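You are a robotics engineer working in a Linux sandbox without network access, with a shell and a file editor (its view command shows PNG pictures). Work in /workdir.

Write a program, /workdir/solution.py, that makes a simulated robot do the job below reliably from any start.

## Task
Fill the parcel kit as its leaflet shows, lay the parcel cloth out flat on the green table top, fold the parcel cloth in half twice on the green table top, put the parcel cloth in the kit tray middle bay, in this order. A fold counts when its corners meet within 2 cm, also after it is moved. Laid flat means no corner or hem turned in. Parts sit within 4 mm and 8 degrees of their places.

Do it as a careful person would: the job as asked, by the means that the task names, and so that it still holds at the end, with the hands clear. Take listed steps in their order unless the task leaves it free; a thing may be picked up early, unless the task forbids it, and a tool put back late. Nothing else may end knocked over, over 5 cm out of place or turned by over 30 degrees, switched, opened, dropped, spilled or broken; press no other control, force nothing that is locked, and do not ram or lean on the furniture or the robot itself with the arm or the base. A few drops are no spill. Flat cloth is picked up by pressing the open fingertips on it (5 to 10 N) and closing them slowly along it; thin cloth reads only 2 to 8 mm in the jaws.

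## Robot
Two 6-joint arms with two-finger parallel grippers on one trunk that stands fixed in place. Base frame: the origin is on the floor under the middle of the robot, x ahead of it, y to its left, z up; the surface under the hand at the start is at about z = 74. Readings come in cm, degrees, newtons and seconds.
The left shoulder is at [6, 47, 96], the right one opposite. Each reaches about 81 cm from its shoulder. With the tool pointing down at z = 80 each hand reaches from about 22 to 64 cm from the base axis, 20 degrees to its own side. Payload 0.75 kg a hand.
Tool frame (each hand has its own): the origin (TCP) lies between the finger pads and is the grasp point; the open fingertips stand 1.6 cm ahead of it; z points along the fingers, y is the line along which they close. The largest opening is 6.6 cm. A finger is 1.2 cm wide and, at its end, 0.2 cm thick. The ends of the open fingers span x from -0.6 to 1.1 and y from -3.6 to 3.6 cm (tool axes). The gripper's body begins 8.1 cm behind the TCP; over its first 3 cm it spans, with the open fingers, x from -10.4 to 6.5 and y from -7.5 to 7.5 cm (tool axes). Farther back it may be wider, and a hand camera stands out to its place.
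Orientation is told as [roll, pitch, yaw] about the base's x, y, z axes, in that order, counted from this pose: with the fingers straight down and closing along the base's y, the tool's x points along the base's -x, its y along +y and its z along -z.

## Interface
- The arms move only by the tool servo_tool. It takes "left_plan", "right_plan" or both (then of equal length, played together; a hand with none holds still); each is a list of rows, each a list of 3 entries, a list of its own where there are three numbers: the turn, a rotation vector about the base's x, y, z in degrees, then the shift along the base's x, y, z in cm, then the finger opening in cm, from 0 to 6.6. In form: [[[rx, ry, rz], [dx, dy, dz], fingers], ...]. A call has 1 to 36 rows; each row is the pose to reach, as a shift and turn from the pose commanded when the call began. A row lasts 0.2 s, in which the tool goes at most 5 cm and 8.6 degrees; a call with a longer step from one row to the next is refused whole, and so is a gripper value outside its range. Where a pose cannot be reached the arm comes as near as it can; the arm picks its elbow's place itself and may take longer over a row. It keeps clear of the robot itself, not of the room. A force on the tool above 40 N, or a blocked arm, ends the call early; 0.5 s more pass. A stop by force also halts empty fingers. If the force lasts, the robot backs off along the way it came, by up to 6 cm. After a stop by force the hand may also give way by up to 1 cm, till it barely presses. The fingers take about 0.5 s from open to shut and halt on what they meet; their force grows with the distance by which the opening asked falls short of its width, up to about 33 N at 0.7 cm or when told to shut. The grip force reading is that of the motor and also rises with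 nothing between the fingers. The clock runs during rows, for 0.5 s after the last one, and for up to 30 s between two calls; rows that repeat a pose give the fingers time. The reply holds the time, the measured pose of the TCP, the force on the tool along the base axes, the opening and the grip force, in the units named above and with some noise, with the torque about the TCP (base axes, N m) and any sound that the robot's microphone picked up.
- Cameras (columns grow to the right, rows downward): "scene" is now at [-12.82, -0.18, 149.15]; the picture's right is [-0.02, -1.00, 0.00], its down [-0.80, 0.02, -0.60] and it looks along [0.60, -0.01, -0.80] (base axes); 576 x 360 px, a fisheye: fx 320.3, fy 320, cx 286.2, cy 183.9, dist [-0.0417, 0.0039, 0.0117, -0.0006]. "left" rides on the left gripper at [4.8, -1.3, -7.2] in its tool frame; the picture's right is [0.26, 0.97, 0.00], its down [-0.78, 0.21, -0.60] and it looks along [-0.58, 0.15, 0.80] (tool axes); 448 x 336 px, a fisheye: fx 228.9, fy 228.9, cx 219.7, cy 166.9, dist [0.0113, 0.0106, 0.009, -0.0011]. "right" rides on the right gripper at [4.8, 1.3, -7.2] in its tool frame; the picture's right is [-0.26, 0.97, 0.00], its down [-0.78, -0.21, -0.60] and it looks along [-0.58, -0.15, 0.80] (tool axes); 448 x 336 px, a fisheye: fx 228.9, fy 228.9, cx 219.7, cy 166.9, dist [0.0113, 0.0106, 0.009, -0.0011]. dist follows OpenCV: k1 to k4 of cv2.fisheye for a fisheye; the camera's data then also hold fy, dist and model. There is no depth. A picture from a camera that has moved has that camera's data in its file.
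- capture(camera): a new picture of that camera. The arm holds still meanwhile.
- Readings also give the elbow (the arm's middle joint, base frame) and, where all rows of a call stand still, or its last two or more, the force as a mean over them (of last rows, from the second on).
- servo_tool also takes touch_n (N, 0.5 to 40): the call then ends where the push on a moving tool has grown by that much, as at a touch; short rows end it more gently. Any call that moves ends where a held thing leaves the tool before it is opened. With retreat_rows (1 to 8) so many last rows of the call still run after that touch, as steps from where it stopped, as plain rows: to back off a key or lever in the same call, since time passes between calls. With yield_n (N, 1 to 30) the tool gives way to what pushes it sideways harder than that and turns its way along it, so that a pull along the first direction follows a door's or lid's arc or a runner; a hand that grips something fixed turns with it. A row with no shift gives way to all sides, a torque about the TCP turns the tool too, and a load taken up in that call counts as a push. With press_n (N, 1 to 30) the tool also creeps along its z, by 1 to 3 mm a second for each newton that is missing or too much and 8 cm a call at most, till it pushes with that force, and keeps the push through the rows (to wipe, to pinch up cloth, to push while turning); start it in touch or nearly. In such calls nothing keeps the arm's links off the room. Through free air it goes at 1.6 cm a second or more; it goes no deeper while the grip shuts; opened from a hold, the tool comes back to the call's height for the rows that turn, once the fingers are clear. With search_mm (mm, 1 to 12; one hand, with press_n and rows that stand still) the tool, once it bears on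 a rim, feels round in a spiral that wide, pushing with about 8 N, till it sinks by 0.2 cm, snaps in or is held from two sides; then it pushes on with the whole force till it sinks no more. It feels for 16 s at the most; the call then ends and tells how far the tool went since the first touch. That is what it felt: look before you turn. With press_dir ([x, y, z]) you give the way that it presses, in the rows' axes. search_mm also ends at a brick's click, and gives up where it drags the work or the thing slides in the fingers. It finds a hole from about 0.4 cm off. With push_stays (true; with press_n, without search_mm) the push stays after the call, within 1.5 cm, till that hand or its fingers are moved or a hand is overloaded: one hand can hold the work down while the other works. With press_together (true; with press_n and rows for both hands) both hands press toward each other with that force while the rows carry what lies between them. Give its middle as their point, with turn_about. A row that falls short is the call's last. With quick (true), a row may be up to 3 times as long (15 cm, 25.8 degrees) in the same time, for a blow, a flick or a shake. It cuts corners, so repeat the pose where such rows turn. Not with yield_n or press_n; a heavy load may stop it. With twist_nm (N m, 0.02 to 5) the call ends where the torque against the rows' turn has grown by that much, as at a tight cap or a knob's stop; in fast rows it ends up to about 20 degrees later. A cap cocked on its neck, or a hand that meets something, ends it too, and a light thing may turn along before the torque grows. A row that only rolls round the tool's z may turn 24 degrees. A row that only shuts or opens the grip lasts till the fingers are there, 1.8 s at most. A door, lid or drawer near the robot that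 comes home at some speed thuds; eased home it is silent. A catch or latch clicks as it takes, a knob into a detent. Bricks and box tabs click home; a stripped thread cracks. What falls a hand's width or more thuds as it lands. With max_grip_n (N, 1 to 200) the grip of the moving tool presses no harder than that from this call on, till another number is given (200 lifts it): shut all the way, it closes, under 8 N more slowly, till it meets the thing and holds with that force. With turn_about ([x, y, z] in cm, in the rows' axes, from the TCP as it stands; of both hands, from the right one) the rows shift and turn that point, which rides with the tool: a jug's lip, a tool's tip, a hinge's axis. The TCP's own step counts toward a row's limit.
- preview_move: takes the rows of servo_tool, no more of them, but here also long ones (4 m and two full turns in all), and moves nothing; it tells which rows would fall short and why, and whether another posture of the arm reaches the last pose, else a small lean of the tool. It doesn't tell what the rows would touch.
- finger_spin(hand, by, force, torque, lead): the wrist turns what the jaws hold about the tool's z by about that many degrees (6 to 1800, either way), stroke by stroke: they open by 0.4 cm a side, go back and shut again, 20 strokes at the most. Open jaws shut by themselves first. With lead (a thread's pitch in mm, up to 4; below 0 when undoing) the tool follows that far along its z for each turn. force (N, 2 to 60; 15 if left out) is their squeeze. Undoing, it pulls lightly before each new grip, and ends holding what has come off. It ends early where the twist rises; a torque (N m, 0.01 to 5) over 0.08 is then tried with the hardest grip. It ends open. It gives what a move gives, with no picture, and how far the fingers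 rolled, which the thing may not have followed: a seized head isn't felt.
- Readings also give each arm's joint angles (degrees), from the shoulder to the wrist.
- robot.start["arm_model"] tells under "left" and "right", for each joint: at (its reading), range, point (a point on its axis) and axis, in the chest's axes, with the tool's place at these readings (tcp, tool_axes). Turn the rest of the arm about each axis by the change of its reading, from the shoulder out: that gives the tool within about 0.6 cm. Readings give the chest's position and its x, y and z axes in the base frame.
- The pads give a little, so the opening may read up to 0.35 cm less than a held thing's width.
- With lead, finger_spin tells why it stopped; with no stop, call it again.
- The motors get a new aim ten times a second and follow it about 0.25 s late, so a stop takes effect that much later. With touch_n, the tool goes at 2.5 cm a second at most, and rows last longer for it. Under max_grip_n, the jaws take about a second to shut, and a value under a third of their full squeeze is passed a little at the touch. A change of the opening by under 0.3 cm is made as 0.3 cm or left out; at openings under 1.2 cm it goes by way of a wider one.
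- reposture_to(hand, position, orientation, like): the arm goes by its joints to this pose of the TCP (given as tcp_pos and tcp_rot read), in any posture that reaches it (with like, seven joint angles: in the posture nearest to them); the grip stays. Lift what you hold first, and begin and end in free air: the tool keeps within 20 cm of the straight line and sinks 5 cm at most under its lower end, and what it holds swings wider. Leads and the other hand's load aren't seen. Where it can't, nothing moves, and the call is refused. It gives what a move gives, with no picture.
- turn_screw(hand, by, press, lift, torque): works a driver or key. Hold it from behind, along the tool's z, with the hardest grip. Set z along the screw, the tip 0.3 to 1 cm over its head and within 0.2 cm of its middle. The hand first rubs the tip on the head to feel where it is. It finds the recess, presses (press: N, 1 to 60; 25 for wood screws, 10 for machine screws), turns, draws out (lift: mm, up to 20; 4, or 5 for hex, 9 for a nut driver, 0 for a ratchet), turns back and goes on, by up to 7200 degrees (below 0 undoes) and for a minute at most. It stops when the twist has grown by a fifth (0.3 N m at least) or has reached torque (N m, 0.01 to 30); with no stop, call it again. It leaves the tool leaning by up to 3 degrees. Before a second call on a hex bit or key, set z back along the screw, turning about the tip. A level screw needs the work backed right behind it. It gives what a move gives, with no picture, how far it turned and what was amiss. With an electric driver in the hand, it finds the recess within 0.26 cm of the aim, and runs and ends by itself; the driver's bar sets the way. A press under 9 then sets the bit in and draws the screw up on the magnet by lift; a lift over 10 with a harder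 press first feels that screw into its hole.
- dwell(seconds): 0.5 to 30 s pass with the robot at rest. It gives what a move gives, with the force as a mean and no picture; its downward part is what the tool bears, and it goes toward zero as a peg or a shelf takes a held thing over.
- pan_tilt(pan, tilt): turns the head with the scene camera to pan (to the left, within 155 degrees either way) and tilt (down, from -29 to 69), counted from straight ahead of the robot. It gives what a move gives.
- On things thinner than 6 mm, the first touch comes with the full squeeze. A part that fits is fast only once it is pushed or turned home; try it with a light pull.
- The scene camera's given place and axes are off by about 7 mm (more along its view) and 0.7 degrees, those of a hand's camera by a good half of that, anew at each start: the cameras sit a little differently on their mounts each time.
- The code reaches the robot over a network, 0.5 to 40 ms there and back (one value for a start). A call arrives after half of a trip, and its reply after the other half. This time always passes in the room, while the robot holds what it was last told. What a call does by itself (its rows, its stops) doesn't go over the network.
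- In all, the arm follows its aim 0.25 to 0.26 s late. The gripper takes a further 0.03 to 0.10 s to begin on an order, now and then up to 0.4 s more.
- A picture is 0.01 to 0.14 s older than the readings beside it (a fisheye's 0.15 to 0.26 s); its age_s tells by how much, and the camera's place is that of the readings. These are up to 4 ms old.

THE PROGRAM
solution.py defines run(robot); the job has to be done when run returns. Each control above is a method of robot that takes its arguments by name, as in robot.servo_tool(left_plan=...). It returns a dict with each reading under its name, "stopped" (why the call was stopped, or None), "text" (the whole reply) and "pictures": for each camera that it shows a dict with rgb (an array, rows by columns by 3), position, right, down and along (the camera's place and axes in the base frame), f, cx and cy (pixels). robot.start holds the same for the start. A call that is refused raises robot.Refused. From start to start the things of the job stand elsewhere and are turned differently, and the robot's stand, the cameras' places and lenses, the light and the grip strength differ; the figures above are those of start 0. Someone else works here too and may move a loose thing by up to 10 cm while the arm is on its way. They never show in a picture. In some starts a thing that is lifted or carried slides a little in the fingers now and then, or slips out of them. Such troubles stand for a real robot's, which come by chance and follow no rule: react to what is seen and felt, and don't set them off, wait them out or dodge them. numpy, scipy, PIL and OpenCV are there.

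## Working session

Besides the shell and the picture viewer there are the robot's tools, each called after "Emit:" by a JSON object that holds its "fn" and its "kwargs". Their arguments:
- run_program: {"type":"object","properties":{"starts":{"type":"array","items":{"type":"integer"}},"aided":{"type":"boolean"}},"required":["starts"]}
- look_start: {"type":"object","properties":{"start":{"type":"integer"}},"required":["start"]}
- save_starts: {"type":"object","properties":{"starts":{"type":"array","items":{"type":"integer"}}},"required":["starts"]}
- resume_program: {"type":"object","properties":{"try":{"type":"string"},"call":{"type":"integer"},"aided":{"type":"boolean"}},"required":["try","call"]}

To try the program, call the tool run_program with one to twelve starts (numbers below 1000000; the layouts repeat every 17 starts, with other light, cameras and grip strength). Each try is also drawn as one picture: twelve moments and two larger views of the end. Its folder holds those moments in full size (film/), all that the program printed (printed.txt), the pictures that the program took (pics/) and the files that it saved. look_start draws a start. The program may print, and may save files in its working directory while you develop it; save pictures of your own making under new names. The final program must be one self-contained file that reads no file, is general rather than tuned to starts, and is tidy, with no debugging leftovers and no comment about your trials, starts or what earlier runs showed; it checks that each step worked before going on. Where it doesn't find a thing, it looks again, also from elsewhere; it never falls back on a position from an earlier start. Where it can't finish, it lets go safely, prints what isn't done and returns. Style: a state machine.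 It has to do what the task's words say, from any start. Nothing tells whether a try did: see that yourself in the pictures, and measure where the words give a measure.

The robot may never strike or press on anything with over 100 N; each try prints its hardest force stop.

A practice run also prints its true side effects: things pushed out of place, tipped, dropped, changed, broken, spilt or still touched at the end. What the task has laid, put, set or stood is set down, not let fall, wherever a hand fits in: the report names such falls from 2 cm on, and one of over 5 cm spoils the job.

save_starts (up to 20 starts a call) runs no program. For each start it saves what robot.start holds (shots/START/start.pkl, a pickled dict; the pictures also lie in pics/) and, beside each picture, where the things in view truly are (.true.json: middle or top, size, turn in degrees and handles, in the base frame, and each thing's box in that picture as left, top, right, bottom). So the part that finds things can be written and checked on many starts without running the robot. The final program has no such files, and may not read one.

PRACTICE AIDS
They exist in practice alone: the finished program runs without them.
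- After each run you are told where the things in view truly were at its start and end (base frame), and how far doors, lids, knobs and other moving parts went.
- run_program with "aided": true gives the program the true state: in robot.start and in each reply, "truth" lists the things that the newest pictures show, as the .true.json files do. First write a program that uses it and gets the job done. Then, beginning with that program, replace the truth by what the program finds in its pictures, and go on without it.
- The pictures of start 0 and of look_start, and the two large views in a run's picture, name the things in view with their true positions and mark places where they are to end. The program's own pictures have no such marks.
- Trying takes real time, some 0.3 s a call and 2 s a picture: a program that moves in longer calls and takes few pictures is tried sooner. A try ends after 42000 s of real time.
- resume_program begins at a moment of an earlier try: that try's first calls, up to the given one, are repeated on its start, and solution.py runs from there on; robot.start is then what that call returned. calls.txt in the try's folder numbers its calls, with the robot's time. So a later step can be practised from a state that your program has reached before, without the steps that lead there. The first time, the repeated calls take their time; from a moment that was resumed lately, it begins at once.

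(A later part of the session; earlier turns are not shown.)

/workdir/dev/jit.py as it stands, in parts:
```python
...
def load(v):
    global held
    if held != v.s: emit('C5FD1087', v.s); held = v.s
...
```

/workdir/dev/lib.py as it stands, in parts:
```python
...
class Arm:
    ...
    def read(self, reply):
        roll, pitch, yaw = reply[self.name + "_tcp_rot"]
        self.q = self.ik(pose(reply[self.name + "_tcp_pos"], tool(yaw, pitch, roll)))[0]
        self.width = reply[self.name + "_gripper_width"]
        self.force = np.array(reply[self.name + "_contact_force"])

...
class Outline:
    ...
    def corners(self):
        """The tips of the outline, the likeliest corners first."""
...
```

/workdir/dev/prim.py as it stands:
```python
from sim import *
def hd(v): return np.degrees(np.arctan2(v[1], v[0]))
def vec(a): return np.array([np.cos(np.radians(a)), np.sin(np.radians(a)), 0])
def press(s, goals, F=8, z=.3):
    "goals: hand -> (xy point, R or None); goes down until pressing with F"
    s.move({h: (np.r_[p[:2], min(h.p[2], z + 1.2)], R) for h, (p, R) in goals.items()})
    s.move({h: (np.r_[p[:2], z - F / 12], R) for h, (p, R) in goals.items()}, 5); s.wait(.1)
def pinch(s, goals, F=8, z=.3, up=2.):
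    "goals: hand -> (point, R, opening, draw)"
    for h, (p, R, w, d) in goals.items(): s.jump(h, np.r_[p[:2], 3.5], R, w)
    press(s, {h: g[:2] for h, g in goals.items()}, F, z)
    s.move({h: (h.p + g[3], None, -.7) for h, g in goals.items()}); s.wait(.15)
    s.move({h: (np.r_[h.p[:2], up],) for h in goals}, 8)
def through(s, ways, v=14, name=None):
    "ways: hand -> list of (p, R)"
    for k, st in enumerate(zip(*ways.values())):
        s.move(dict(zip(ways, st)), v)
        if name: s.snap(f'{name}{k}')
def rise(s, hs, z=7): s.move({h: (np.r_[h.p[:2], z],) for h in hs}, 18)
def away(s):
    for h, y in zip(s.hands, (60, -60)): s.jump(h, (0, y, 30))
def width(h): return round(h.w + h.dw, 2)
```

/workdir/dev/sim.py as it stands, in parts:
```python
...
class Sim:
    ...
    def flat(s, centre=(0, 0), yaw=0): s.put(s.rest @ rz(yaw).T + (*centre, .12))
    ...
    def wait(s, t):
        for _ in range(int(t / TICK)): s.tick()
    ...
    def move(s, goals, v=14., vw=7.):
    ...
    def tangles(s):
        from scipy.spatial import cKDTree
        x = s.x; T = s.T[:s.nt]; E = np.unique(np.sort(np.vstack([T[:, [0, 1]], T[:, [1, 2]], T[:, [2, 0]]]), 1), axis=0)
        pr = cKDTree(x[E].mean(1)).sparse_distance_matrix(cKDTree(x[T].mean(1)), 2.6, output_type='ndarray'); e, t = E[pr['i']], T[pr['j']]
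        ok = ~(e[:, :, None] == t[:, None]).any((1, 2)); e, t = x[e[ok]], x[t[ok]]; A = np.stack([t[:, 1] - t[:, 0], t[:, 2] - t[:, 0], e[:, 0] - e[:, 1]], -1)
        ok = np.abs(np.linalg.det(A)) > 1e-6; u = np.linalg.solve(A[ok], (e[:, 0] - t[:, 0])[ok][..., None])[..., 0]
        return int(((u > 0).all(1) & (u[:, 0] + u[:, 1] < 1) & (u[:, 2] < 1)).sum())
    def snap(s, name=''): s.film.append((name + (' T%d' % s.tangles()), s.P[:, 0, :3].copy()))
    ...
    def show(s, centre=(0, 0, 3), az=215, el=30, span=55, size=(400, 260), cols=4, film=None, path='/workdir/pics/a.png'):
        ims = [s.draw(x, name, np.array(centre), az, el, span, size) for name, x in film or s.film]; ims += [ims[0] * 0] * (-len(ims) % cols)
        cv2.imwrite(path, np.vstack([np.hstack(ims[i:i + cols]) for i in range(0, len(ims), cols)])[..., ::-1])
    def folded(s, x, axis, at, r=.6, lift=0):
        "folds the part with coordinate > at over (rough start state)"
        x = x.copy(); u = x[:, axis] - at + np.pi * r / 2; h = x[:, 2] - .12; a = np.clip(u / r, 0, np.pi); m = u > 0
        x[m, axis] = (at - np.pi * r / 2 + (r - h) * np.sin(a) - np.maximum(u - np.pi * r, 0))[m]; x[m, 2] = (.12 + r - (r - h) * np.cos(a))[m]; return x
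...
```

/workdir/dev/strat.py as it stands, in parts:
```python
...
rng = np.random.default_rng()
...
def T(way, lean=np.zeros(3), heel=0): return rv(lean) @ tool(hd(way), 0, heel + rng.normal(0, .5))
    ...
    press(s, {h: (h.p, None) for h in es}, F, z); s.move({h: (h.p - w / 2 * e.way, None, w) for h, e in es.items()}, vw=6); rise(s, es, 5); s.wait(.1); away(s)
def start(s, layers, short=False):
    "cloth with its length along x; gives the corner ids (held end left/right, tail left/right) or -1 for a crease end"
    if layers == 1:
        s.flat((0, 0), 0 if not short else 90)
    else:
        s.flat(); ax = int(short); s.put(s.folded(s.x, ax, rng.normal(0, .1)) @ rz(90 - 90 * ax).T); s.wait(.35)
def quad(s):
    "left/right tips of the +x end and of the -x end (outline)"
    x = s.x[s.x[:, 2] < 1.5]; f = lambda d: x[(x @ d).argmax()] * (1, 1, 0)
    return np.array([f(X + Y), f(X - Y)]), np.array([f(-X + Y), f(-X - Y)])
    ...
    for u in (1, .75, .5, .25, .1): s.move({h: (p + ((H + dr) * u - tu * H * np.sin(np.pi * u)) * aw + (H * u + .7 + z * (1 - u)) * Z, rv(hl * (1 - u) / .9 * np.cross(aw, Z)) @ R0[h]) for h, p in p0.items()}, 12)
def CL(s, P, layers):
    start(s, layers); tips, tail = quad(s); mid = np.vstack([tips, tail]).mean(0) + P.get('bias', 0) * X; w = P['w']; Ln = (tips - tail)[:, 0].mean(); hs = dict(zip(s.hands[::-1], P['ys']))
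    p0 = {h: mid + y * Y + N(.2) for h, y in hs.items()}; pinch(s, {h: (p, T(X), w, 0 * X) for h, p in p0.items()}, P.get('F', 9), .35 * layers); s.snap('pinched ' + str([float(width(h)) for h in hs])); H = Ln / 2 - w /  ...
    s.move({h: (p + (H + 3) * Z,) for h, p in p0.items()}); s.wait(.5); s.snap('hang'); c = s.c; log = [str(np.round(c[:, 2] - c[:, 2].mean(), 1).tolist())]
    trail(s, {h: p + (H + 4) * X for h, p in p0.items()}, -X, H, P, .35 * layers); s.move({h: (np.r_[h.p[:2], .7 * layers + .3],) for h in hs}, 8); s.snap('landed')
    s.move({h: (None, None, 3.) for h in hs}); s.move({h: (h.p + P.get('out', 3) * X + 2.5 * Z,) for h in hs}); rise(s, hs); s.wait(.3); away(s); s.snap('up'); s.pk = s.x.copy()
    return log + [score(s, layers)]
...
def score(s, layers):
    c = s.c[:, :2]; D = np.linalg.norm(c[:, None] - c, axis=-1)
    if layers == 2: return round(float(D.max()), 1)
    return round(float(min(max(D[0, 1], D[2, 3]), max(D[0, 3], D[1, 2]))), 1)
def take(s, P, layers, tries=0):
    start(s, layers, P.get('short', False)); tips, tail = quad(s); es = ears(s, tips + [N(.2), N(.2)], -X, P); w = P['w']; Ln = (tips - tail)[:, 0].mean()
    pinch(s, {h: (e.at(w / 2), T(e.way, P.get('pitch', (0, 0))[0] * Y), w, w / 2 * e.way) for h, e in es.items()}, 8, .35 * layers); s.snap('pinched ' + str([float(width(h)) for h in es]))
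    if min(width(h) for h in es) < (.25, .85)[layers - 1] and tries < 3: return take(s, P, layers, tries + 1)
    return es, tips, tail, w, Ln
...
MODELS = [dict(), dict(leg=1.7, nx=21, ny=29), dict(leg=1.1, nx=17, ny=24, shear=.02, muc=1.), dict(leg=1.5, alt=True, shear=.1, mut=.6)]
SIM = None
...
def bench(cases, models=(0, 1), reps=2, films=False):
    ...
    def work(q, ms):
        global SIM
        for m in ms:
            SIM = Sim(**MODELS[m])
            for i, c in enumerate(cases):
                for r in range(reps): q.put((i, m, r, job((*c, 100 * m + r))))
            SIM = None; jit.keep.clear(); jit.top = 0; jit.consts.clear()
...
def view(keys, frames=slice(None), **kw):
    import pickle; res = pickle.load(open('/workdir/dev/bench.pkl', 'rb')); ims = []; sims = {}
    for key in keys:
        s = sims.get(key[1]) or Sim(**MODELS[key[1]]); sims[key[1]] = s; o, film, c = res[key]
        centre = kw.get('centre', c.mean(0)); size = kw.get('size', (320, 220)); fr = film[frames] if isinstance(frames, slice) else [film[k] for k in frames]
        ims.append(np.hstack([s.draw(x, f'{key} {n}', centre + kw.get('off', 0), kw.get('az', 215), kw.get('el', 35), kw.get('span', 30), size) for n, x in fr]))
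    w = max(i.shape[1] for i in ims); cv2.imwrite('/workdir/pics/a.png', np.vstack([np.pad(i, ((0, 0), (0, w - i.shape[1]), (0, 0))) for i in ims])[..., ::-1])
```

```bash
cd /workdir/dev && python3 - <<'E'
import re
s=open('strat.py').read()
s=s.replace('''        s.flat(); ax = int(short); s.put(s.folded(s.x, ax, rng.normal(0, .1)) @ rz(90 - 90 * ax).T); s.wait(.35)''','''        s.put(once(s, short)); s.wait(.1)''')
s=s.replace('''def start(s, layers, short=False):''','''def cached(s, name, make):
    import os; f = '/tmp/state_%s_%d_%d.npy' % (name, s.nx, s.tag)
    if not os.path.exists(f): np.save(f, make())
    return np.load(f)
def once(s, short):
    "once folded by a simulated crease-lift, length along x, crease at +y"
    def make():
        for k in range(6):
            r = CL(s, dict(ys=(-10, 10) if short else (-15, 15), w=5., heel=35, short=short), 1)[-1]
            if r < 1 and s.tangles() == 0: break
        s.wait(.5); x = s.x.copy(); x[:, :2] -= (x.max(0) + x.min(0))[:2] / 2; return x @ rz(90).T
    return cached(s, 'once%d' % short, make)
def start(s, layers, short=False):''')
s=s.replace("    start(s, layers); tips, tail = quad(s); mid","    start(s, layers, P.get('short', False)); tips, tail = quad(s); mid")
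s=s.replace("SIM = Sim(**MODELS[m])","SIM = Sim(**MODELS[m]); SIM.tag = m")
s=s.replace("s.snap('up'); s.pk = s.x.copy()","s.snap('up')")
open('strat.py','w').write(s)
E
cat > s3.py <<'E'
from strat import *
bench([(CL,dict(ys=(0,),w=6.2),2),(CL,dict(ys=(0,),w=6.2,heel=35),2),(CL,dict(ys=(-5.5,5.5),w=6.2,heel=35),2),(CL,dict(ys=(-10,10),w=6.2,heel=35,short=True),2)],reps=1,models=(0,1,2,3))
E
time python3 s3.py
```

```text
0 CL 2 {'ys': (0,), 'w': 6.2} 
    [0.4, -0.6, -0.6, 0.8]>13.1 | [1.0, -1.0, -1.1, 1.1]>5.3 | [0.5, -0.7, -0.6, 0.8]>12.8 | [-0.3, -0.5, -0.5, 1.3]>18.8
1 CL 2 {'ys': (0,), 'w': 6.2, 'heel': 35} 
    [0.5, -0.7, -0.7, 0.9]>19.2 | [0.9, -1.1, -1.1, 1.2]>5.1 | [0.5, -0.6, -0.6, 0.7]>12.8 | [1.3, -0.5, -0.5, -0.4]>19.1
2 CL 2 {'ys': (-5.5, 5.5), 'w': 6.2, 'heel': 35} 
    [1.0, -1.0, -1.0, 1.0]>19.6 | [0.5, -1.3, 0.3, 0.6]>5.5 | [1.0, -1.1, -1.1, 1.2]>13.6 | [-0.0, -0.7, -0.7, 1.4]>13.9
3 CL 2 {'ys': (-10, 10), 'w': 6.2, 'heel': 35, 'short': True} 
    [0.4, 1.8, -1.1, -1.1]>14.2 | [1.5, 0.4, -1.0, -1.0]>17.8 | [3.3, -2.1, -0.0, -1.2]>7.9 | [1.3, 0.9, -1.1, -1.1]>9.2
358 s
real	5m58.727s
user	11m9.490s
sys	0m0.932s
```

```bash
cd /workdir/dev && python3 -c "
from strat import *
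view([(0,0,0),(0,1,0),(2,2,0),(3,3,0)],span=50,centre=np.array([8,0,6.]),az=250,el=30,size=(360,240))"
```

```text
(no output)
```

View /workdir/pics/a.png

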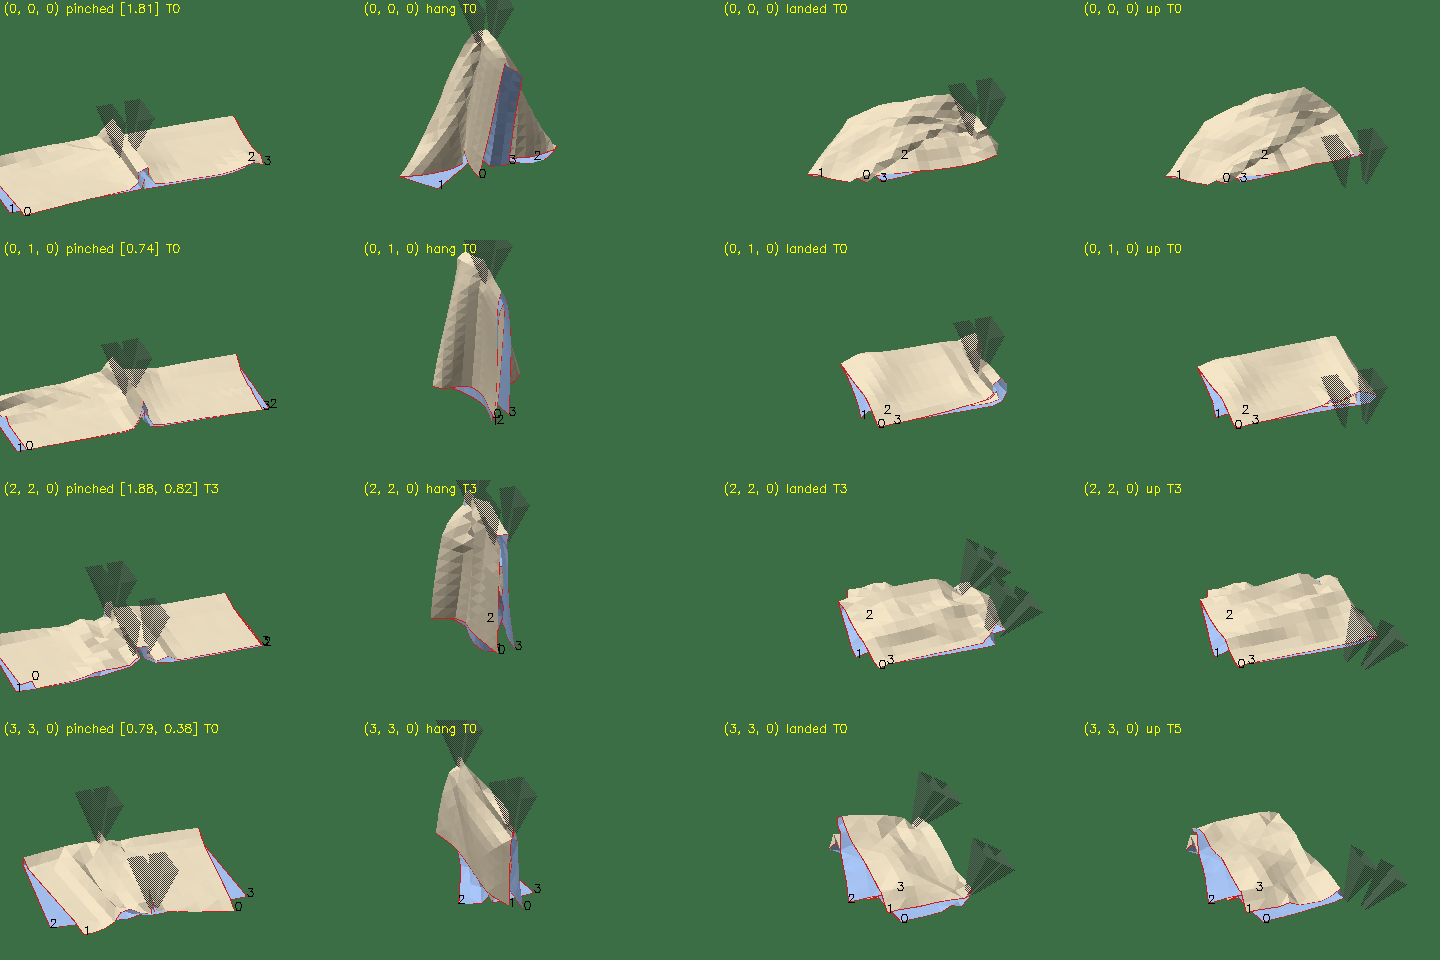

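```bash
cd /workdir/dev && python3 - <<'E'
s=open('strat.py').read()
s=s.replace("    if layers == 2: return round(float(D.max()), 1)","    if layers == 2: return round(float(max(D[0, 1], D[2, 3], D[0, 3], D[1, 2])), 1)")
s=s.replace("def CL(s, P, layers):","def CL(s, P, layers, tries=0):")
s=s.replace("H = Ln / 2 - w / 2\n","H = Ln / 2 - w / 2\n    if layers == 2 and min(width(h) for h in hs) < 1. and tries < 3: return CL(s, P, layers, tries + 1)\n")
s=s.replace("log = [str(np.round(c[:, 2] - c[:, 2].mean(), 1).tolist())]","log = ['t%d' % tries]")
s=s.replace("(.25, .85)[layers - 1]","(.25, 1.)[layers - 1]")
open('strat.py','w').write(s)
E
cat > s3.py <<'E'
from strat import *
W=[(45,(0,0),10),(45,(0,0),4.8)]
bench([(CL,dict(ys=(-6,5.5),w=6.2,heel=35),2),(CL,dict(ys=(-9,8.5),w=6.2,heel=35,short=True),2),
(F,dict(w=5.,ang=(45,45),m=((0,0),(0,0)),wipes=W),2),(F,dict(w=5.,ang=(45,45),m=((0,0),(0,0)),wipes=W,short=True),2),
(U,dict(w=5.,ang=(45,45),m=((0,0),(0,0)),wipes=W[1:]),2)],reps=1,models=(0,1,2,3))
E
time python3 s3.py
```

```text
0 CL 2 {'ys': (-6, 5.5), 'w': 6.2, 'heel': 35} 
    t0>17.0 | t3>4.7 | t1>22.2 | t1>9.9
1 CL 2 {'ys': (-9, 8.5), 'w': 6.2, 'heel': 35, 'short': True} 
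    t0>19.2 | t3>3.7 | t1>9.0 | t2>12.8
2 F 2 {'w': 5.0, 'ang': (45, 45), 'm': ((0, 0), (0, 0)), 'wipes': [(45, (0, 0), 10), (45, (0, 0), 4.8)]} 
    5.2>7.3>8.5 | 12.2>10.5>10.5 | 9.2>3.0>3.0 | 10.0>3.4>4.2
3 F 2 {'w': 5.0, 'ang': (45, 45), 'm': ((0, 0), (0, 0)), 'wipes': [(45, (0, 0), 10), (45, (0, 0), 4.8)], 'short': True} 
    9.7>10.2>10.0 | 2.6>1.7>1.9 | 12.6>11.8>11.7 | 7.1>1.6>1.7
4 U 2 {'w': 5.0, 'ang': (45, 45), 'm': ((0, 0), (0, 0)), 'wipes': [(45, (0, 0), 4.8)]} 
    10.5>12.0 | 29.0>29.0 | 20.2>24.5 | 23.4>23.4
421 s
real	7m1.577s
user	11m15.004s
sys	0m0.969s
```

```bash
cd /workdir/dev && python3 -c "
from strat import *
view([(0,0,0),(0,2,0),(1,0,0)],span=50,centre=np.array([8,0,6.]),az=250,el=30,size=(360,240))
import shutil; shutil.copy('/workdir/pics/a.png','/workdir/pics/b.png')
view([(2,0,0),(2,1,0),(3,0,0),(3,2,0)],frames=[0,1,2,4,6],span=44,centre=np.array([-4,0,3.]),az=240,el=30,size=(330,210))"
```

```text
(no output)
```

View /workdir/pics/b.png

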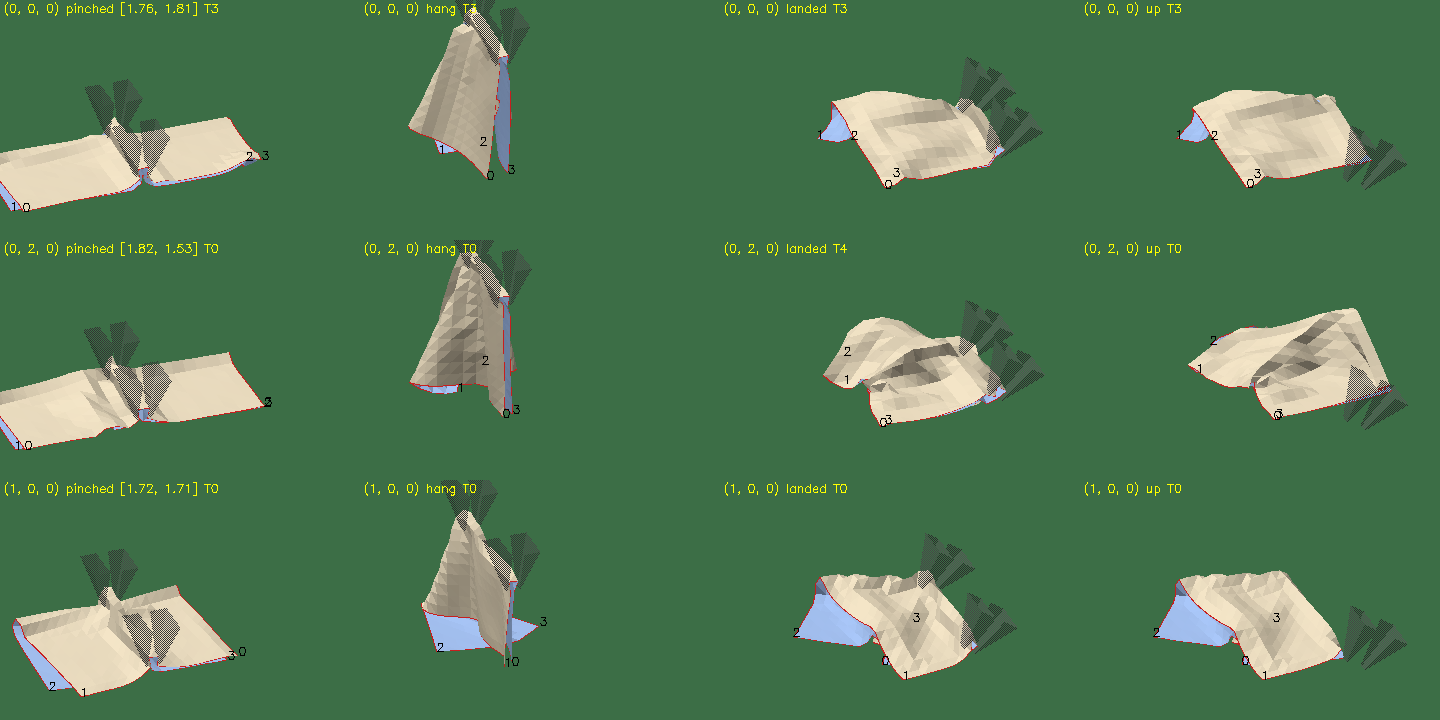

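View /workdir/pics/a.png

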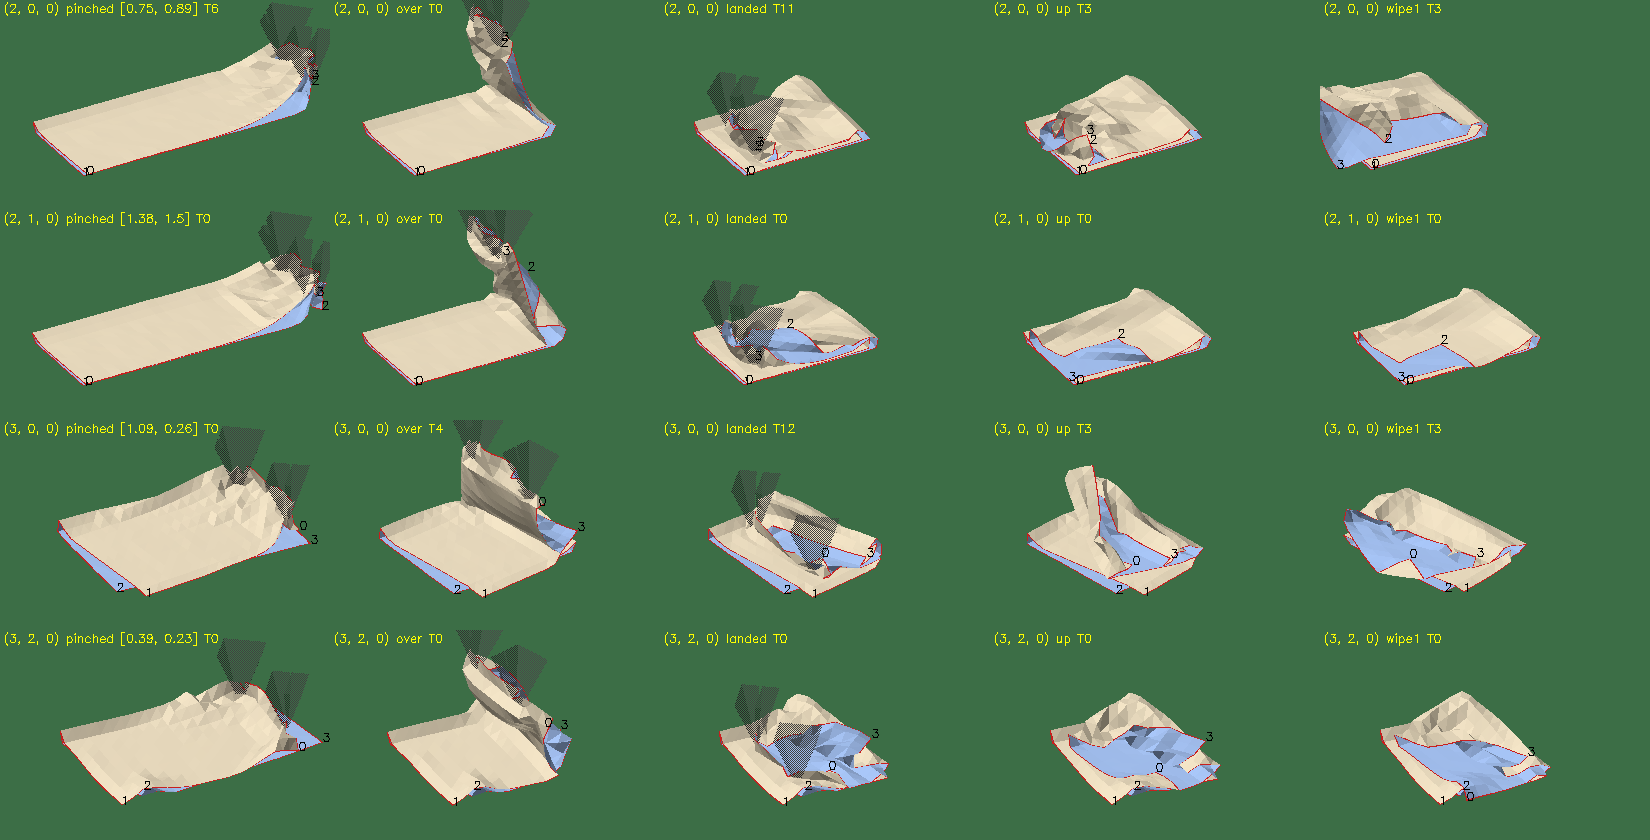

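```bash
cd /workdir/runs && ls -d 012* 013* 014* 015* | tr '\n' ' '; echo; for d in 013*; do echo == $d; grep -n -i -E "pinch|width|corners|d01|fold" $d/log.txt | cut -c1-220 | tail -12; done | head -120
```

```text
012_start3 013_start0 014_start17 014_start18 014_start19 014_start20 014_start21 014_start22 014_start24 014_start25 014_start26 014_start28 014_start29 014_start31 015_start34 015_start35 015_start36 015_start37 015_start39 015_start41 015_start42 015_start44 015_start46 015_start47 015_start48 015_start50 
== 013_start0
25:[146 330] SHOT t3 ((35.40 26.30 77.50) (34.20 26.60 76.10) (29.60 -13.20 74.90) (32.00 -12.70 74.30)) open 0.45 top 78.50 d01 1.9 d32 2.5 d03 39.3 d12 40.1 w 0.30 4.69 tips [38.8 23.3 76.1]
28:[151 337] SHOT t3-after ((34.40 27.10 74.20) (33.30 26.60 74.30) (29.60 -13.50 74.90) (32.00 -13.00 74.30)) open 0.47 top 76.50 d01 1.2 d32 2.5 d03 40.2 d12 40.3 w 5.18 4.69 tips [38.8 23.2 77.1]
29:[160 366] SHOT t4 ((32.90 26.70 74.10) (31.80 25.10 74.40) (27.70 -12.00 74.90) (30.00 -12.20 74.50)) open 0.44 top 77.40 d01 2.0 d32 2.3 d03 39.0 d12 37.4 w 0.26 0.26 tips [34.2 16.6 75.9] [32.2 -3.5 76.1]
31:[165 373] SHOT t4-after ((30.30 26.60 74.20) (28.90 25.00 74.60) (30.90 -13.30 74.90) (33.10 -13.30 74.30)) open 0.48 top 76.50 d01 2.2 d32 2.3 d03 40.0 d12 38.3 w 5.21 5.25 tips [34.2 16.6 76.9]
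33:[174 400] SHOT t5 ((28.80 23.20 74.50) (28.20 23.40 74.50) (29.20 -9.20 74.50) (31.40 -10.70 74.20)) open 0.46 top 78.50 d01 0.6 d32 2.7 d03 34.0 d12 32.6 w 0.13 0.23 tips [30.7 17.1 76.1] [31.9 -5.2 76.1]
35:[179 408] SHOT t5-after ((29.90 27.30 74.60) (29.30 27.50 74.60) (31.40 -13.70 74.70) (32.70 -12.50 74.30)) open 0.50 top 75.80 d01 0.6 d32 1.8 d03 39.9 d12 41.2 w 6.60 6.57 tips [30.8 17.  77.1]
36:[187 422] SHOT t6 ((28.70 22.90 74.60) (28.10 24.00 74.50) (30.70 -10.70 75.40) (31.50 -7.60 74.80)) open 0.47 top 77.90 d01 1.3 d32 3.3 d03 30.6 d12 34.8 w 0.26 0.33 tips [30.9 20.2 76.1] [32.3 -6.1 76.2]
38:[192 439] SHOT t6-after ((29.40 25.60 74.40) (27.90 20.50 74.50) (29.50 -12.20 74.70) (32.00 -11.20 74.60)) open 0.47 top 76.60 d01 5.3 d32 2.7 d03 36.9 d12 32.7 w 6.60 6.60 tips [30.9 20.5 77. ]
39:[199 454] SHOT t7 ((26.80 20.30 74.40) (26.80 17.90 74.60) (26.10 -6.30 75.30) (28.00 -6.70 74.50)) open 0.41 top 78.90 d01 2.4 d32 2.1 d03 27.0 d12 24.2 w 0.30 0.33 tips [30.2 15.7 76.6] [29.4 -2.  77. ]
41:[204 467] SHOT t7-after ((27.80 23.40 74.30) (26.70 19.80 74.60) (27.60 -11.10 74.80) (29.70 -11.00 74.50)) open 0.46 top 77.00 d01 3.8 d32 2.1 d03 34.4 d12 30.9 w 6.60 6.60 tips [30.5 16.7 77.2]
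42:[204 467] STATE fold2 CHECKPOINT 204 31.42 -3.04 466.60
43:[205 467] SHOT before2 ((27.80 23.40 74.30) (26.70 19.80 74.60) (27.60 -11.10 74.80) (29.70 -11.00 74.50)) open 0.46 top 77.00 d01 3.8 d32 2.1 d03 34.4 d12 30.9 w 6.60 6.60 tips
```

```bash
cd /workdir/runs && cut -c1-260 013_start0/log.txt; for d in 014*; do echo == $d $(grep -c STATE $d/log.txt) $(grep STATE $d/log.txt | awk '{print $4}' | tail -n +1 | grep -v -E "calib|block|part|survey" | tr '\n' ' ' | cut -c1-200); done
```

```text
[77 196] resumed (0.05 /workdir/runs/010_start0/keep/ck0077.pkl)
[77 196] V {'rel': 0, 'f1': 0, 'f2': 0, 'st': 0, 'seed': 0, 'o1': {'open': 5.5, 'x': 44, 'y': 4.5}, 'trials': [[0, {'open': 6.4}], [0, {'open': 6.4, 'F': 14}], [0, {'open': 4.5, 'twice': 1}], [0, {'open': 5, 'across': 4, 'F': 9}], [10, {'open': 5, 'across': 2.
[77 196] STATE fold1 CHECKPOINT 77 28.13 -10.55 195.90
[78 196] SHOT before1 ((19.10 27.70 74.80) (47.90 27.30 74.10) (47.50 -14.40 74.10) (18.50 -12.60 74.80)) open 0.98 top 75.30 d01 28.8 d32 29.1 d03 40.3 d12 41.7 w 6.53 6.57 tips
[78 196] plan f1 1.16 ((P(33.45 25.83 75.60|x 89.4|z 0.000 0.000 -1.000) P(33.05 -11.88 75.60|x -90.6|z 0.000 0.000 -1.000)) (P(44.00 23.35 76.30|x 90.0|z 0.000 0.000 -1.000) P(43.92 -14.04 76.21|x -90.3|z 0.054 -0.201 -0.978)))
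[81 199] SHOT f1-above ((19.10 27.70 74.80) (47.90 27.30 74.10) (47.50 -14.40 74.10) (18.50 -12.60 74.80)) open 0.98 top 75.30 d01 28.8 d32 29.1 d03 40.3 d12 41.7 w 5.45 5.48 tips [33.3 26.1 80.9] [ 33.1 -12.2  81.1]
[87 213] SHOT f1-pinch0 ((21.90 28.70 74.60) (45.00 27.40 74.10) (44.80 -14.40 74.10) (20.20 -13.00 74.10)) open 0.84 top 77.60 d01 23.2 d32 24.7 d03 41.8 d12 41.8 w 0.26 0.23 tips [33.5 26.1 76. ] [ 33.1 -11.9  75.9]
[87 213] TRIAL f1-pinch0 {'open': 5.5, 'x': 44, 'y': 4.5} z,F,tilt ((0.18 11.10 [-0.36 -0.27]) (0.20 11.40 [ 0.12 -0.33])) shut (0.56 0.23) LIFTED (0.26 0.23) moved ((2.80 1.00 -0.20) (-2.90 0.20 0.00) (-2.70 0.10 0.00) (1.70 -0.40 -0.70)) 16:20:24
[89 216] SHOT f1-hang ((30.20 26.20 75.80) (30.50 25.00 75.90) (26.60 -15.90 75.80) (27.20 -14.90 74.10)) open 0.15 top 89.30 d01 1.2 d32 2.1 d03 41.3 d12 41.1 w 0.26 0.23 tips
[92 220] SHOT f1-over ((32.20 26.20 74.70) (32.80 25.10 74.30) (32.50 -16.40 74.50) (30.70 -15.50 74.10)) open 0.51 top 76.40 d01 1.3 d32 2.0 d03 41.7 d12 41.5 w 0.26 0.23 tips [44.  23.5 74.9] [ 44.  -14.7  74.9]
[96 224] SHOT f1-free ((31.90 26.00 74.80) (32.70 24.90 74.50) (32.50 -16.40 74.50) (30.70 -15.50 74.10)) open 0.52 top 76.70 d01 1.4 d32 2.0 d03 41.5 d12 41.3 w 2.05 2.01 tips [44.1 23.6 81.7] [ 44.  -14.8  81.5]
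[96 224] RESULT f1 d01 1.4 d32 2.0 d03 41.5 d12 41.3 max 42.4 outline ((31.90 26.00) (46.20 24.90) (44.30 -16.20) (30.70 -15.50)) top 76.70 open 0.52
[96 224] STATE study CHECKPOINT 96 44.58 -14.66 223.70
[104 241] SHOT t0 ((35.90 26.20 74.70) (35.90 25.10 74.30) (33.70 -15.90 74.60) (33.00 -15.20 74.40)) open 0.41 top 78.70 d01 1.2 d32 0.9 d03 41.4 d12 41.0 w 0.36 0.96 tips [38.9 24.2 76. ] [ 37.5 -14.6  76. ]
[104 241] TRIAL t0 {'open': 6.4} z,F,tilt ((0.30 13.70 [0.2  0.19]) (0.24 14.80 [-0.05  0.07])) shut (0.40 0.99) LIFTED (0.36 0.96) moved ((4.00 0.10 -0.10) (3.20 0.10 -0.20) (1.20 0.50 0.10) (2.30 0.30 0.30)) 16:23:15
[109 254] SHOT t0-after ((32.10 25.50 74.80) (32.00 24.30 74.10) (30.90 -15.70 74.60) (30.30 -14.80 74.60)) open 0.49 top 76.10 d01 1.4 d32 1.1 d03 40.4 d12 40.0 w 6.60 6.57 tips [39.1 24.  77.2]
[116 268] SHOT t1 ((35.30 25.70 75.00) (35.60 24.90 74.10) (32.80 -16.10 74.40) (33.80 -15.30 74.60)) open 0.38 top 78.90 d01 1.2 d32 1.4 d03 41.0 d12 41.1 w 0.36 0.46 tips [39.1 24.  75.9] [ 37.9 -14.5  76.1]
[116 268] TRIAL t1 {'open': 6.4, 'F': 14} z,F,tilt ((0.28 15.90 [0.31 0.18]) (0.23 17.50 [-0.15  0.13])) shut (0.56 0.69) LIFTED (0.36 0.46) moved ((3.20 0.20 0.20) (3.60 0.60 0.00) (1.80 -0.40 -0.20) (3.50 -0.50 0.00)) 16:28:08
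[121 281] SHOT t1-after ((32.20 25.60 74.80) (32.50 24.70 74.30) (29.10 -15.20 74.60) (30.40 -14.80 74.50)) open 0.48 top 75.60 d01 1.1 d32 1.4 d03 40.5 d12 40.1 w 6.60 6.60 tips [39.1 24.2 76.8]
[128 294] SHOT t2 ((34.10 25.80 74.70) (32.90 25.30 74.60) (29.80 -15.10 74.70) (32.50 -15.50 74.30)) open 0.45 top 77.40 d01 1.3 d32 2.8 d03 41.3 d12 40.5 w 0.23 0.23 tips [39.2 24.  76.1] [ 36.5 -14.5  75.9]
[128 294] TRIAL t2 {'open': 4.5, 'twice': 1} z,F,tilt ((0.30 11.70 [0.35 0.21]) (0.24 15.40 [-0.26  0.01])) shut (0.79 0.89) LIFTED (0.23 0.23) moved ((1.90 0.20 -0.10) (0.40 0.60 0.30) (0.70 0.10 0.10) (2.10 -0.70 -0.20)) 16:35:40
[135 307] SHOT t2b ((35.40 25.50 75.10) (34.50 25.40 74.60) (31.40 -15.70 74.50) (34.00 -15.40 74.30)) open 0.40 top 78.90 d01 1.0 d32 2.6 d03 40.9 d12 41.2 w 0.36 0.36 tips [39.2 24.  76. ] [ 36.6 -14.4  76. ]
[135 307] TRIAL t2b {'open': 4.5, 'twice': 1} z,F,tilt ((0.30 11.60 [0.14 0.21]) (0.28 12.80 [-0.29  0.21])) shut (0.36 0.89) LIFTED (0.36 0.36) moved ((1.50 -0.20 0.20) (1.80 0.20 0.00) (1.70 -0.70 -0.20) (1.80 0.00 0.00)) 16:38:04
[140 314] SHOT t2-after ((33.00 25.40 74.90) (32.30 25.10 74.60) (29.00 -15.00 74.90) (31.50 -15.10 74.30)) open 0.47 top 76.40 d01 0.8 d32 2.6 d03 40.5 d12 40.3 w 4.72 4.69 tips [39.4 24.  77.1]
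[146 330] SHOT t3 ((35.40 26.30 77.50) (34.20 26.60 76.10) (29.60 -13.20 74.90) (32.00 -12.70 74.30)) open 0.45 top 78.50 d01 1.9 d32 2.5 d03 39.3 d12 40.1 w 0.30 4.69 tips [38.8 23.3 76.1]
[146 330] TRIAL t3 {'open': 5, 'across': 4, 'F': 9} z,F,tilt ((0.09 7.60 [ 0.05 -0.2 ])) shut (0.30) LIFTED (0.30) moved ((2.40 0.90 2.60) (1.90 1.50 1.50) (0.60 1.80 0.00) (0.50 2.40 0.00)) 16:42:01
[150 337] learn: outlier left [-0.04  0.13 -0.02  0.49  0.25 -0.84]
[151 337] SHOT t3-after ((34.40 27.10 74.20) (33.30 26.60 74.30) (29.60 -13.50 74.90) (32.00 -13.00 74.30)) open 0.47 top 76.50 d01 1.2 d32 2.5 d03 40.2 d12 40.3 w 5.18 4.69 tips [38.8 23.2 77.1]
[160 366] SHOT t4 ((32.90 26.70 74.10) (31.80 25.10 74.40) (27.70 -12.00 74.90) (30.00 -12.20 74.50)) open 0.44 top 77.40 d01 2.0 d32 2.3 d03 39.0 d12 37.4 w 0.26 0.26 tips [34.2 16.6 75.9] [32.2 -3.5 76.1]
[160 366] TRIAL t4 {'open': 5, 'across': 2.5} z,F,tilt ((0.18 13.70 [0.31 0.13]) (0.12 10.70 [-0.28  0.09])) shut (0.26 0.26) LIFTED (0.26 0.26) moved ((-1.50 -0.40 -0.10) (-1.50 -1.50 0.10) (-1.90 1.50 0.00) (-2.00 0.80 0.20)) 16:47:27
[165 373] SHOT t4-after ((30.30 26.60 74.20) (28.90 25.00 74.60) (30.90 -13.30 74.90) (33.10 -13.30 74.30)) open 0.48 top 76.50 d01 2.2 d32 2.3 d03 40.0 d12 38.3 w 5.21 5.25 tips [34.2 16.6 76.9]
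[165 373] route: tight -0.60 [2.53 1.3 ] P(34.18 16.87 78.46|x -92.5|z 0.044 0.002 -0.999) P(30.32 17.07 78.60|x 3.9|z 0.000 0.000 -1.000)
[174 400] SHOT t5 ((28.80 23.20 74.50) (28.20 23.40 74.50) (29.20 -9.20 74.50) (31.40 -10.70 74.20)) open 0.46 top 78.50 d01 0.6 d32 2.7 d03 34.0 d12 32.6 w 0.13 0.23 tips [30.7 17.1 76.1] [31.9 -5.2 76.1]
[174 400] TRIAL t5 {'open': 6.4, 'F': 3} z,F,tilt ((0.28 10.30 [-0.22  0.48]) (0.24 9.00 [0.16 0.18])) shut (0.13 0.40) LIFTED (0.13 0.23) moved ((-1.50 -3.40 0.30) (-0.70 -1.60 -0.10) (-1.70 4.10 -0.40) (-1.70 2.60 -0.10)) 16:52:11
[179 408] SHOT t5-after ((29.90 27.30 74.60) (29.30 27.50 74.60) (31.40 -13.70 74.70) (32.70 -12.50 74.30)) open 0.50 top 75.80 d01 0.6 d32 1.8 d03 39.9 d12 41.2 w 6.60 6.57 tips [30.8 17.  77.1]
[187 422] SHOT t6 ((28.70 22.90 74.60) (28.10 24.00 74.50) (30.70 -10.70 75.40) (31.50 -7.60 74.80)) open 0.47 top 77.90 d01 1.3 d32 3.3 d03 30.6 d12 34.8 w 0.26 0.33 tips [30.9 20.2 76.1] [32.3 -6.1 76.2]
[187 422] TRIAL t6 {'open': 6.4, 'grip': 6} z,F,tilt ((0.25 11.90 [0.02 0.26]) (0.27 9.70 [0.27 0.14])) shut (0.82 0.89) LIFTED (0.26 0.33) moved ((-1.20 -4.40 0.00) (-1.20 -3.50 -0.10) (-0.70 3.00 0.70) (-1.20 4.90 0.50)) 16:58:18
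[192 439] SHOT t6-after ((29.40 25.60 74.40) (27.90 20.50 74.50) (29.50 -12.20 74.70) (32.00 -11.20 74.60)) open 0.47 top 76.60 d01 5.3 d32 2.7 d03 36.9 d12 32.7 w 6.60 6.60 tips [30.9 20.5 77. ]
[199 454] SHOT t7 ((26.80 20.30 74.40) (26.80 17.90 74.60) (26.10 -6.30 75.30) (28.00 -6.70 74.50)) open 0.41 top 78.90 d01 2.4 d32 2.1 d03 27.0 d12 24.2 w 0.30 0.33 tips [30.2 15.7 76.6] [29.4 -2.  77. ]
[199 454] TRIAL t7 {'open': 6.4, 'pitch': -25, 'inset': 0.9} z,F,tilt ((0.14 12.90 [-0.11  0.05]) (0.18 9.50 [0.15 0.11])) shut (0.66 0.33) LIFTED (0.30 0.33) moved ((-2.60 -5.30 0.00) (-1.10 -2.60 0.10) (-3.50 5.90 0.60) (-4.00 4.50 -0.10)) 17:06:01
[204 467] SHOT t7-after ((27.80 23.40 74.30) (26.70 19.80 74.60) (27.60 -11.10 74.80) (29.70 -11.00 74.50)) open 0.46 top 77.00 d01 3.8 d32 2.1 d03 34.4 d12 30.9 w 6.60 6.60 tips [30.5 16.7 77.2]
[204 467] STATE fold2 CHECKPOINT 204 31.42 -3.04 466.60
[205 467] SHOT before2 ((27.80 23.40 74.30) (26.70 19.80 74.60) (27.60 -11.10 74.80) (29.70 -11.00 74.50)) open 0.46 top 77.00 d01 3.8 d32 2.1 d03 34.4 d12 30.9 w 6.60 6.60 tips
[205 467] plan f2 inf None
[205 467] plan? right ((1.70 0.20 0.20 1.50 0.70 0.20 0.10 0.10 0.10 0.10))
[205 467] plan? left ((0.10 0.10 0.10 0.00 0.00 0.10 0.10 0.20 0.60 0.70))
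[205 467] RETRY no plan for f2
[205 467] STATE recover CHECKPOINT 205 31.42 -3.04 466.60
[205 467] END Mon Dec 28 17:09:00 2026
== 014_start17 52 wake take pass seat take pass seat take set take seat take set take seat take seat take seat take seat take set take seat take set take seat take set take seat take set take seat take inspect spread r
== 014_start18 43 wake take pass seat take pass seat take seat take set take seat take seat take set take set take set take set take set take give finish inspect spread inspect spread inspect spread inspect spread rega
== 014_start19 52 wake take pass seat take pass seat take seat recover set take seat take set take seat take seat take seat take seat take set take seat take set take seat take set take seat take seat take inspect spre
== 014_start20 48 wake take pass seat take pass seat take seat take set take seat take seat take seat take seat take seat take set take seat take set take seat take recover take seat take inspect spread inspect spread
== 014_start21 46 wake take pass seat take pass seat take seat take seat take seat take seat take seat take seat take set take seat take set take seat take seat take inspect spread fetch inspect spread inspect spread i
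== 014_start22 51 wake recover take pass seat take pass seat take seat take set take seat take seat take seat take seat take seat take set take seat take set take seat recover take set take seat take seat take inspect
== 014_start24 56 wake take pass seat take recover set recover take pass seat take set take seat take take set take seat take seat recover take seat take seat take set take seat take set take seat take set take seat ta
== 014_start25 44 wake take pass seat take pass seat take seat take seat take seat take seat take seat take seat take set take seat take set take seat take seat take inspect spread regain inspect spread inspect spread
== 014_start26 57 wake take pass seat take pass seat take seat take set take take set take take set take seat take seat take set take set take seat take seat take recover take set recover set recover set recover set re
== 014_start28 43 wake take pass seat take pass seat take seat take set take seat take seat take set take seat recover take recover take recover take recover give finish inspect spread regain inspect spread inspect spr
== 014_start29 55 wake take pass seat take pass seat take seat take set take seat take seat take seat take seat take seat take set take seat take set take seat take seat recover set take seat recover set take seat take
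== 014_start31 55 wake recover take pass seat take pass seat take seat take set take seat take seat take seat take seat take seat take set take seat recover take set take seat take set take seat take seat take inspect
```

```bash
cd /workdir/dev && cat > s2.py <<'E'
from strat import *
s=Sim(**MODELS[0]); s.tag=0
start(s,2); tips,tail=quad(s); mid=np.vstack([tips,tail]).mean(0); print(tips,tail,s.c)
hs=dict(zip(s.hands[::-1],(-6,5.5))); p0={h:mid+y*Y for h,y in hs.items()}
pinch(s,{h:(p,T(X),6.2,0*X) for h,p in p0.items()},9,.7,up=.8); s.snap('p')
def rep():
    h=s.R; d=s.x-h.tip; m=(np.abs(d[:,1])<1.3)&(np.abs(d[:,0])<1.5)&(d[:,2]>-2); top=s.rest[:,0]*np.sign(s.rest[s.corners[np.argmax(s.c[:,2])],0])>0
    print(round(h.p[2],1),width(h),round(h.grip,1),[ (np.round(np.sort(d[m&t][:,2])[::-1][:4],1).tolist()) for t in (top,~top)], s.tangles())
rep()
for z in (2,4,7,10,14,18,21):
    s.move({h:(p+z*Z,) for h,p in p0.items()}); rep(); s.snap(str(z))
s.show(centre=mid+8*Z,az=262,el=10,span=40)
E
python3 s2.py
```

```text
[[20.36139444  7.41536948  0.        ]
 [20.13266143 -6.32398269  0.        ]] [[-20.25429515   6.41079665   0.        ]
 [-20.21846015  -6.99733714   0.        ]] [[-20.21846015  -6.99733714   0.74558691]
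 [-20.37795879  -6.47118884   0.20278168]
 [ 18.37138256  -3.72747469   0.15039689]
 [ 20.13266143  -6.32398269   0.30038112]]
0.8 1.77 6.9 [[1.5, 1.5, 1.4, 1.4], [0.7, 0.7, -0.7, -0.8]] 3
2.0 1.79 6.7 [[1.5, 1.5, 1.4, 1.4], [0.2, 0.1, -1.2, -1.3]] 3
4.0 1.79 6.6 [[1.5, 1.4, 1.4, 1.4], [-0.5, -0.8, -1.9]] 3
7.0 1.8 6.5 [[1.5, 1.4, 1.4, 1.3], [-1.2, -1.6]] 3
10.0 1.8 6.5 [[1.5, 1.4, 1.4, 1.3], [-1.7]] 3
14.0 1.79 6.5 [[1.5, 1.4, 1.4, 1.3], []] 3
18.0 1.79 6.5 [[1.5, 1.4, 1.4, 1.3], []] 3
21.0 1.79 6.5 [[1.5, 1.4, 1.4, 1.3], []] 3
```

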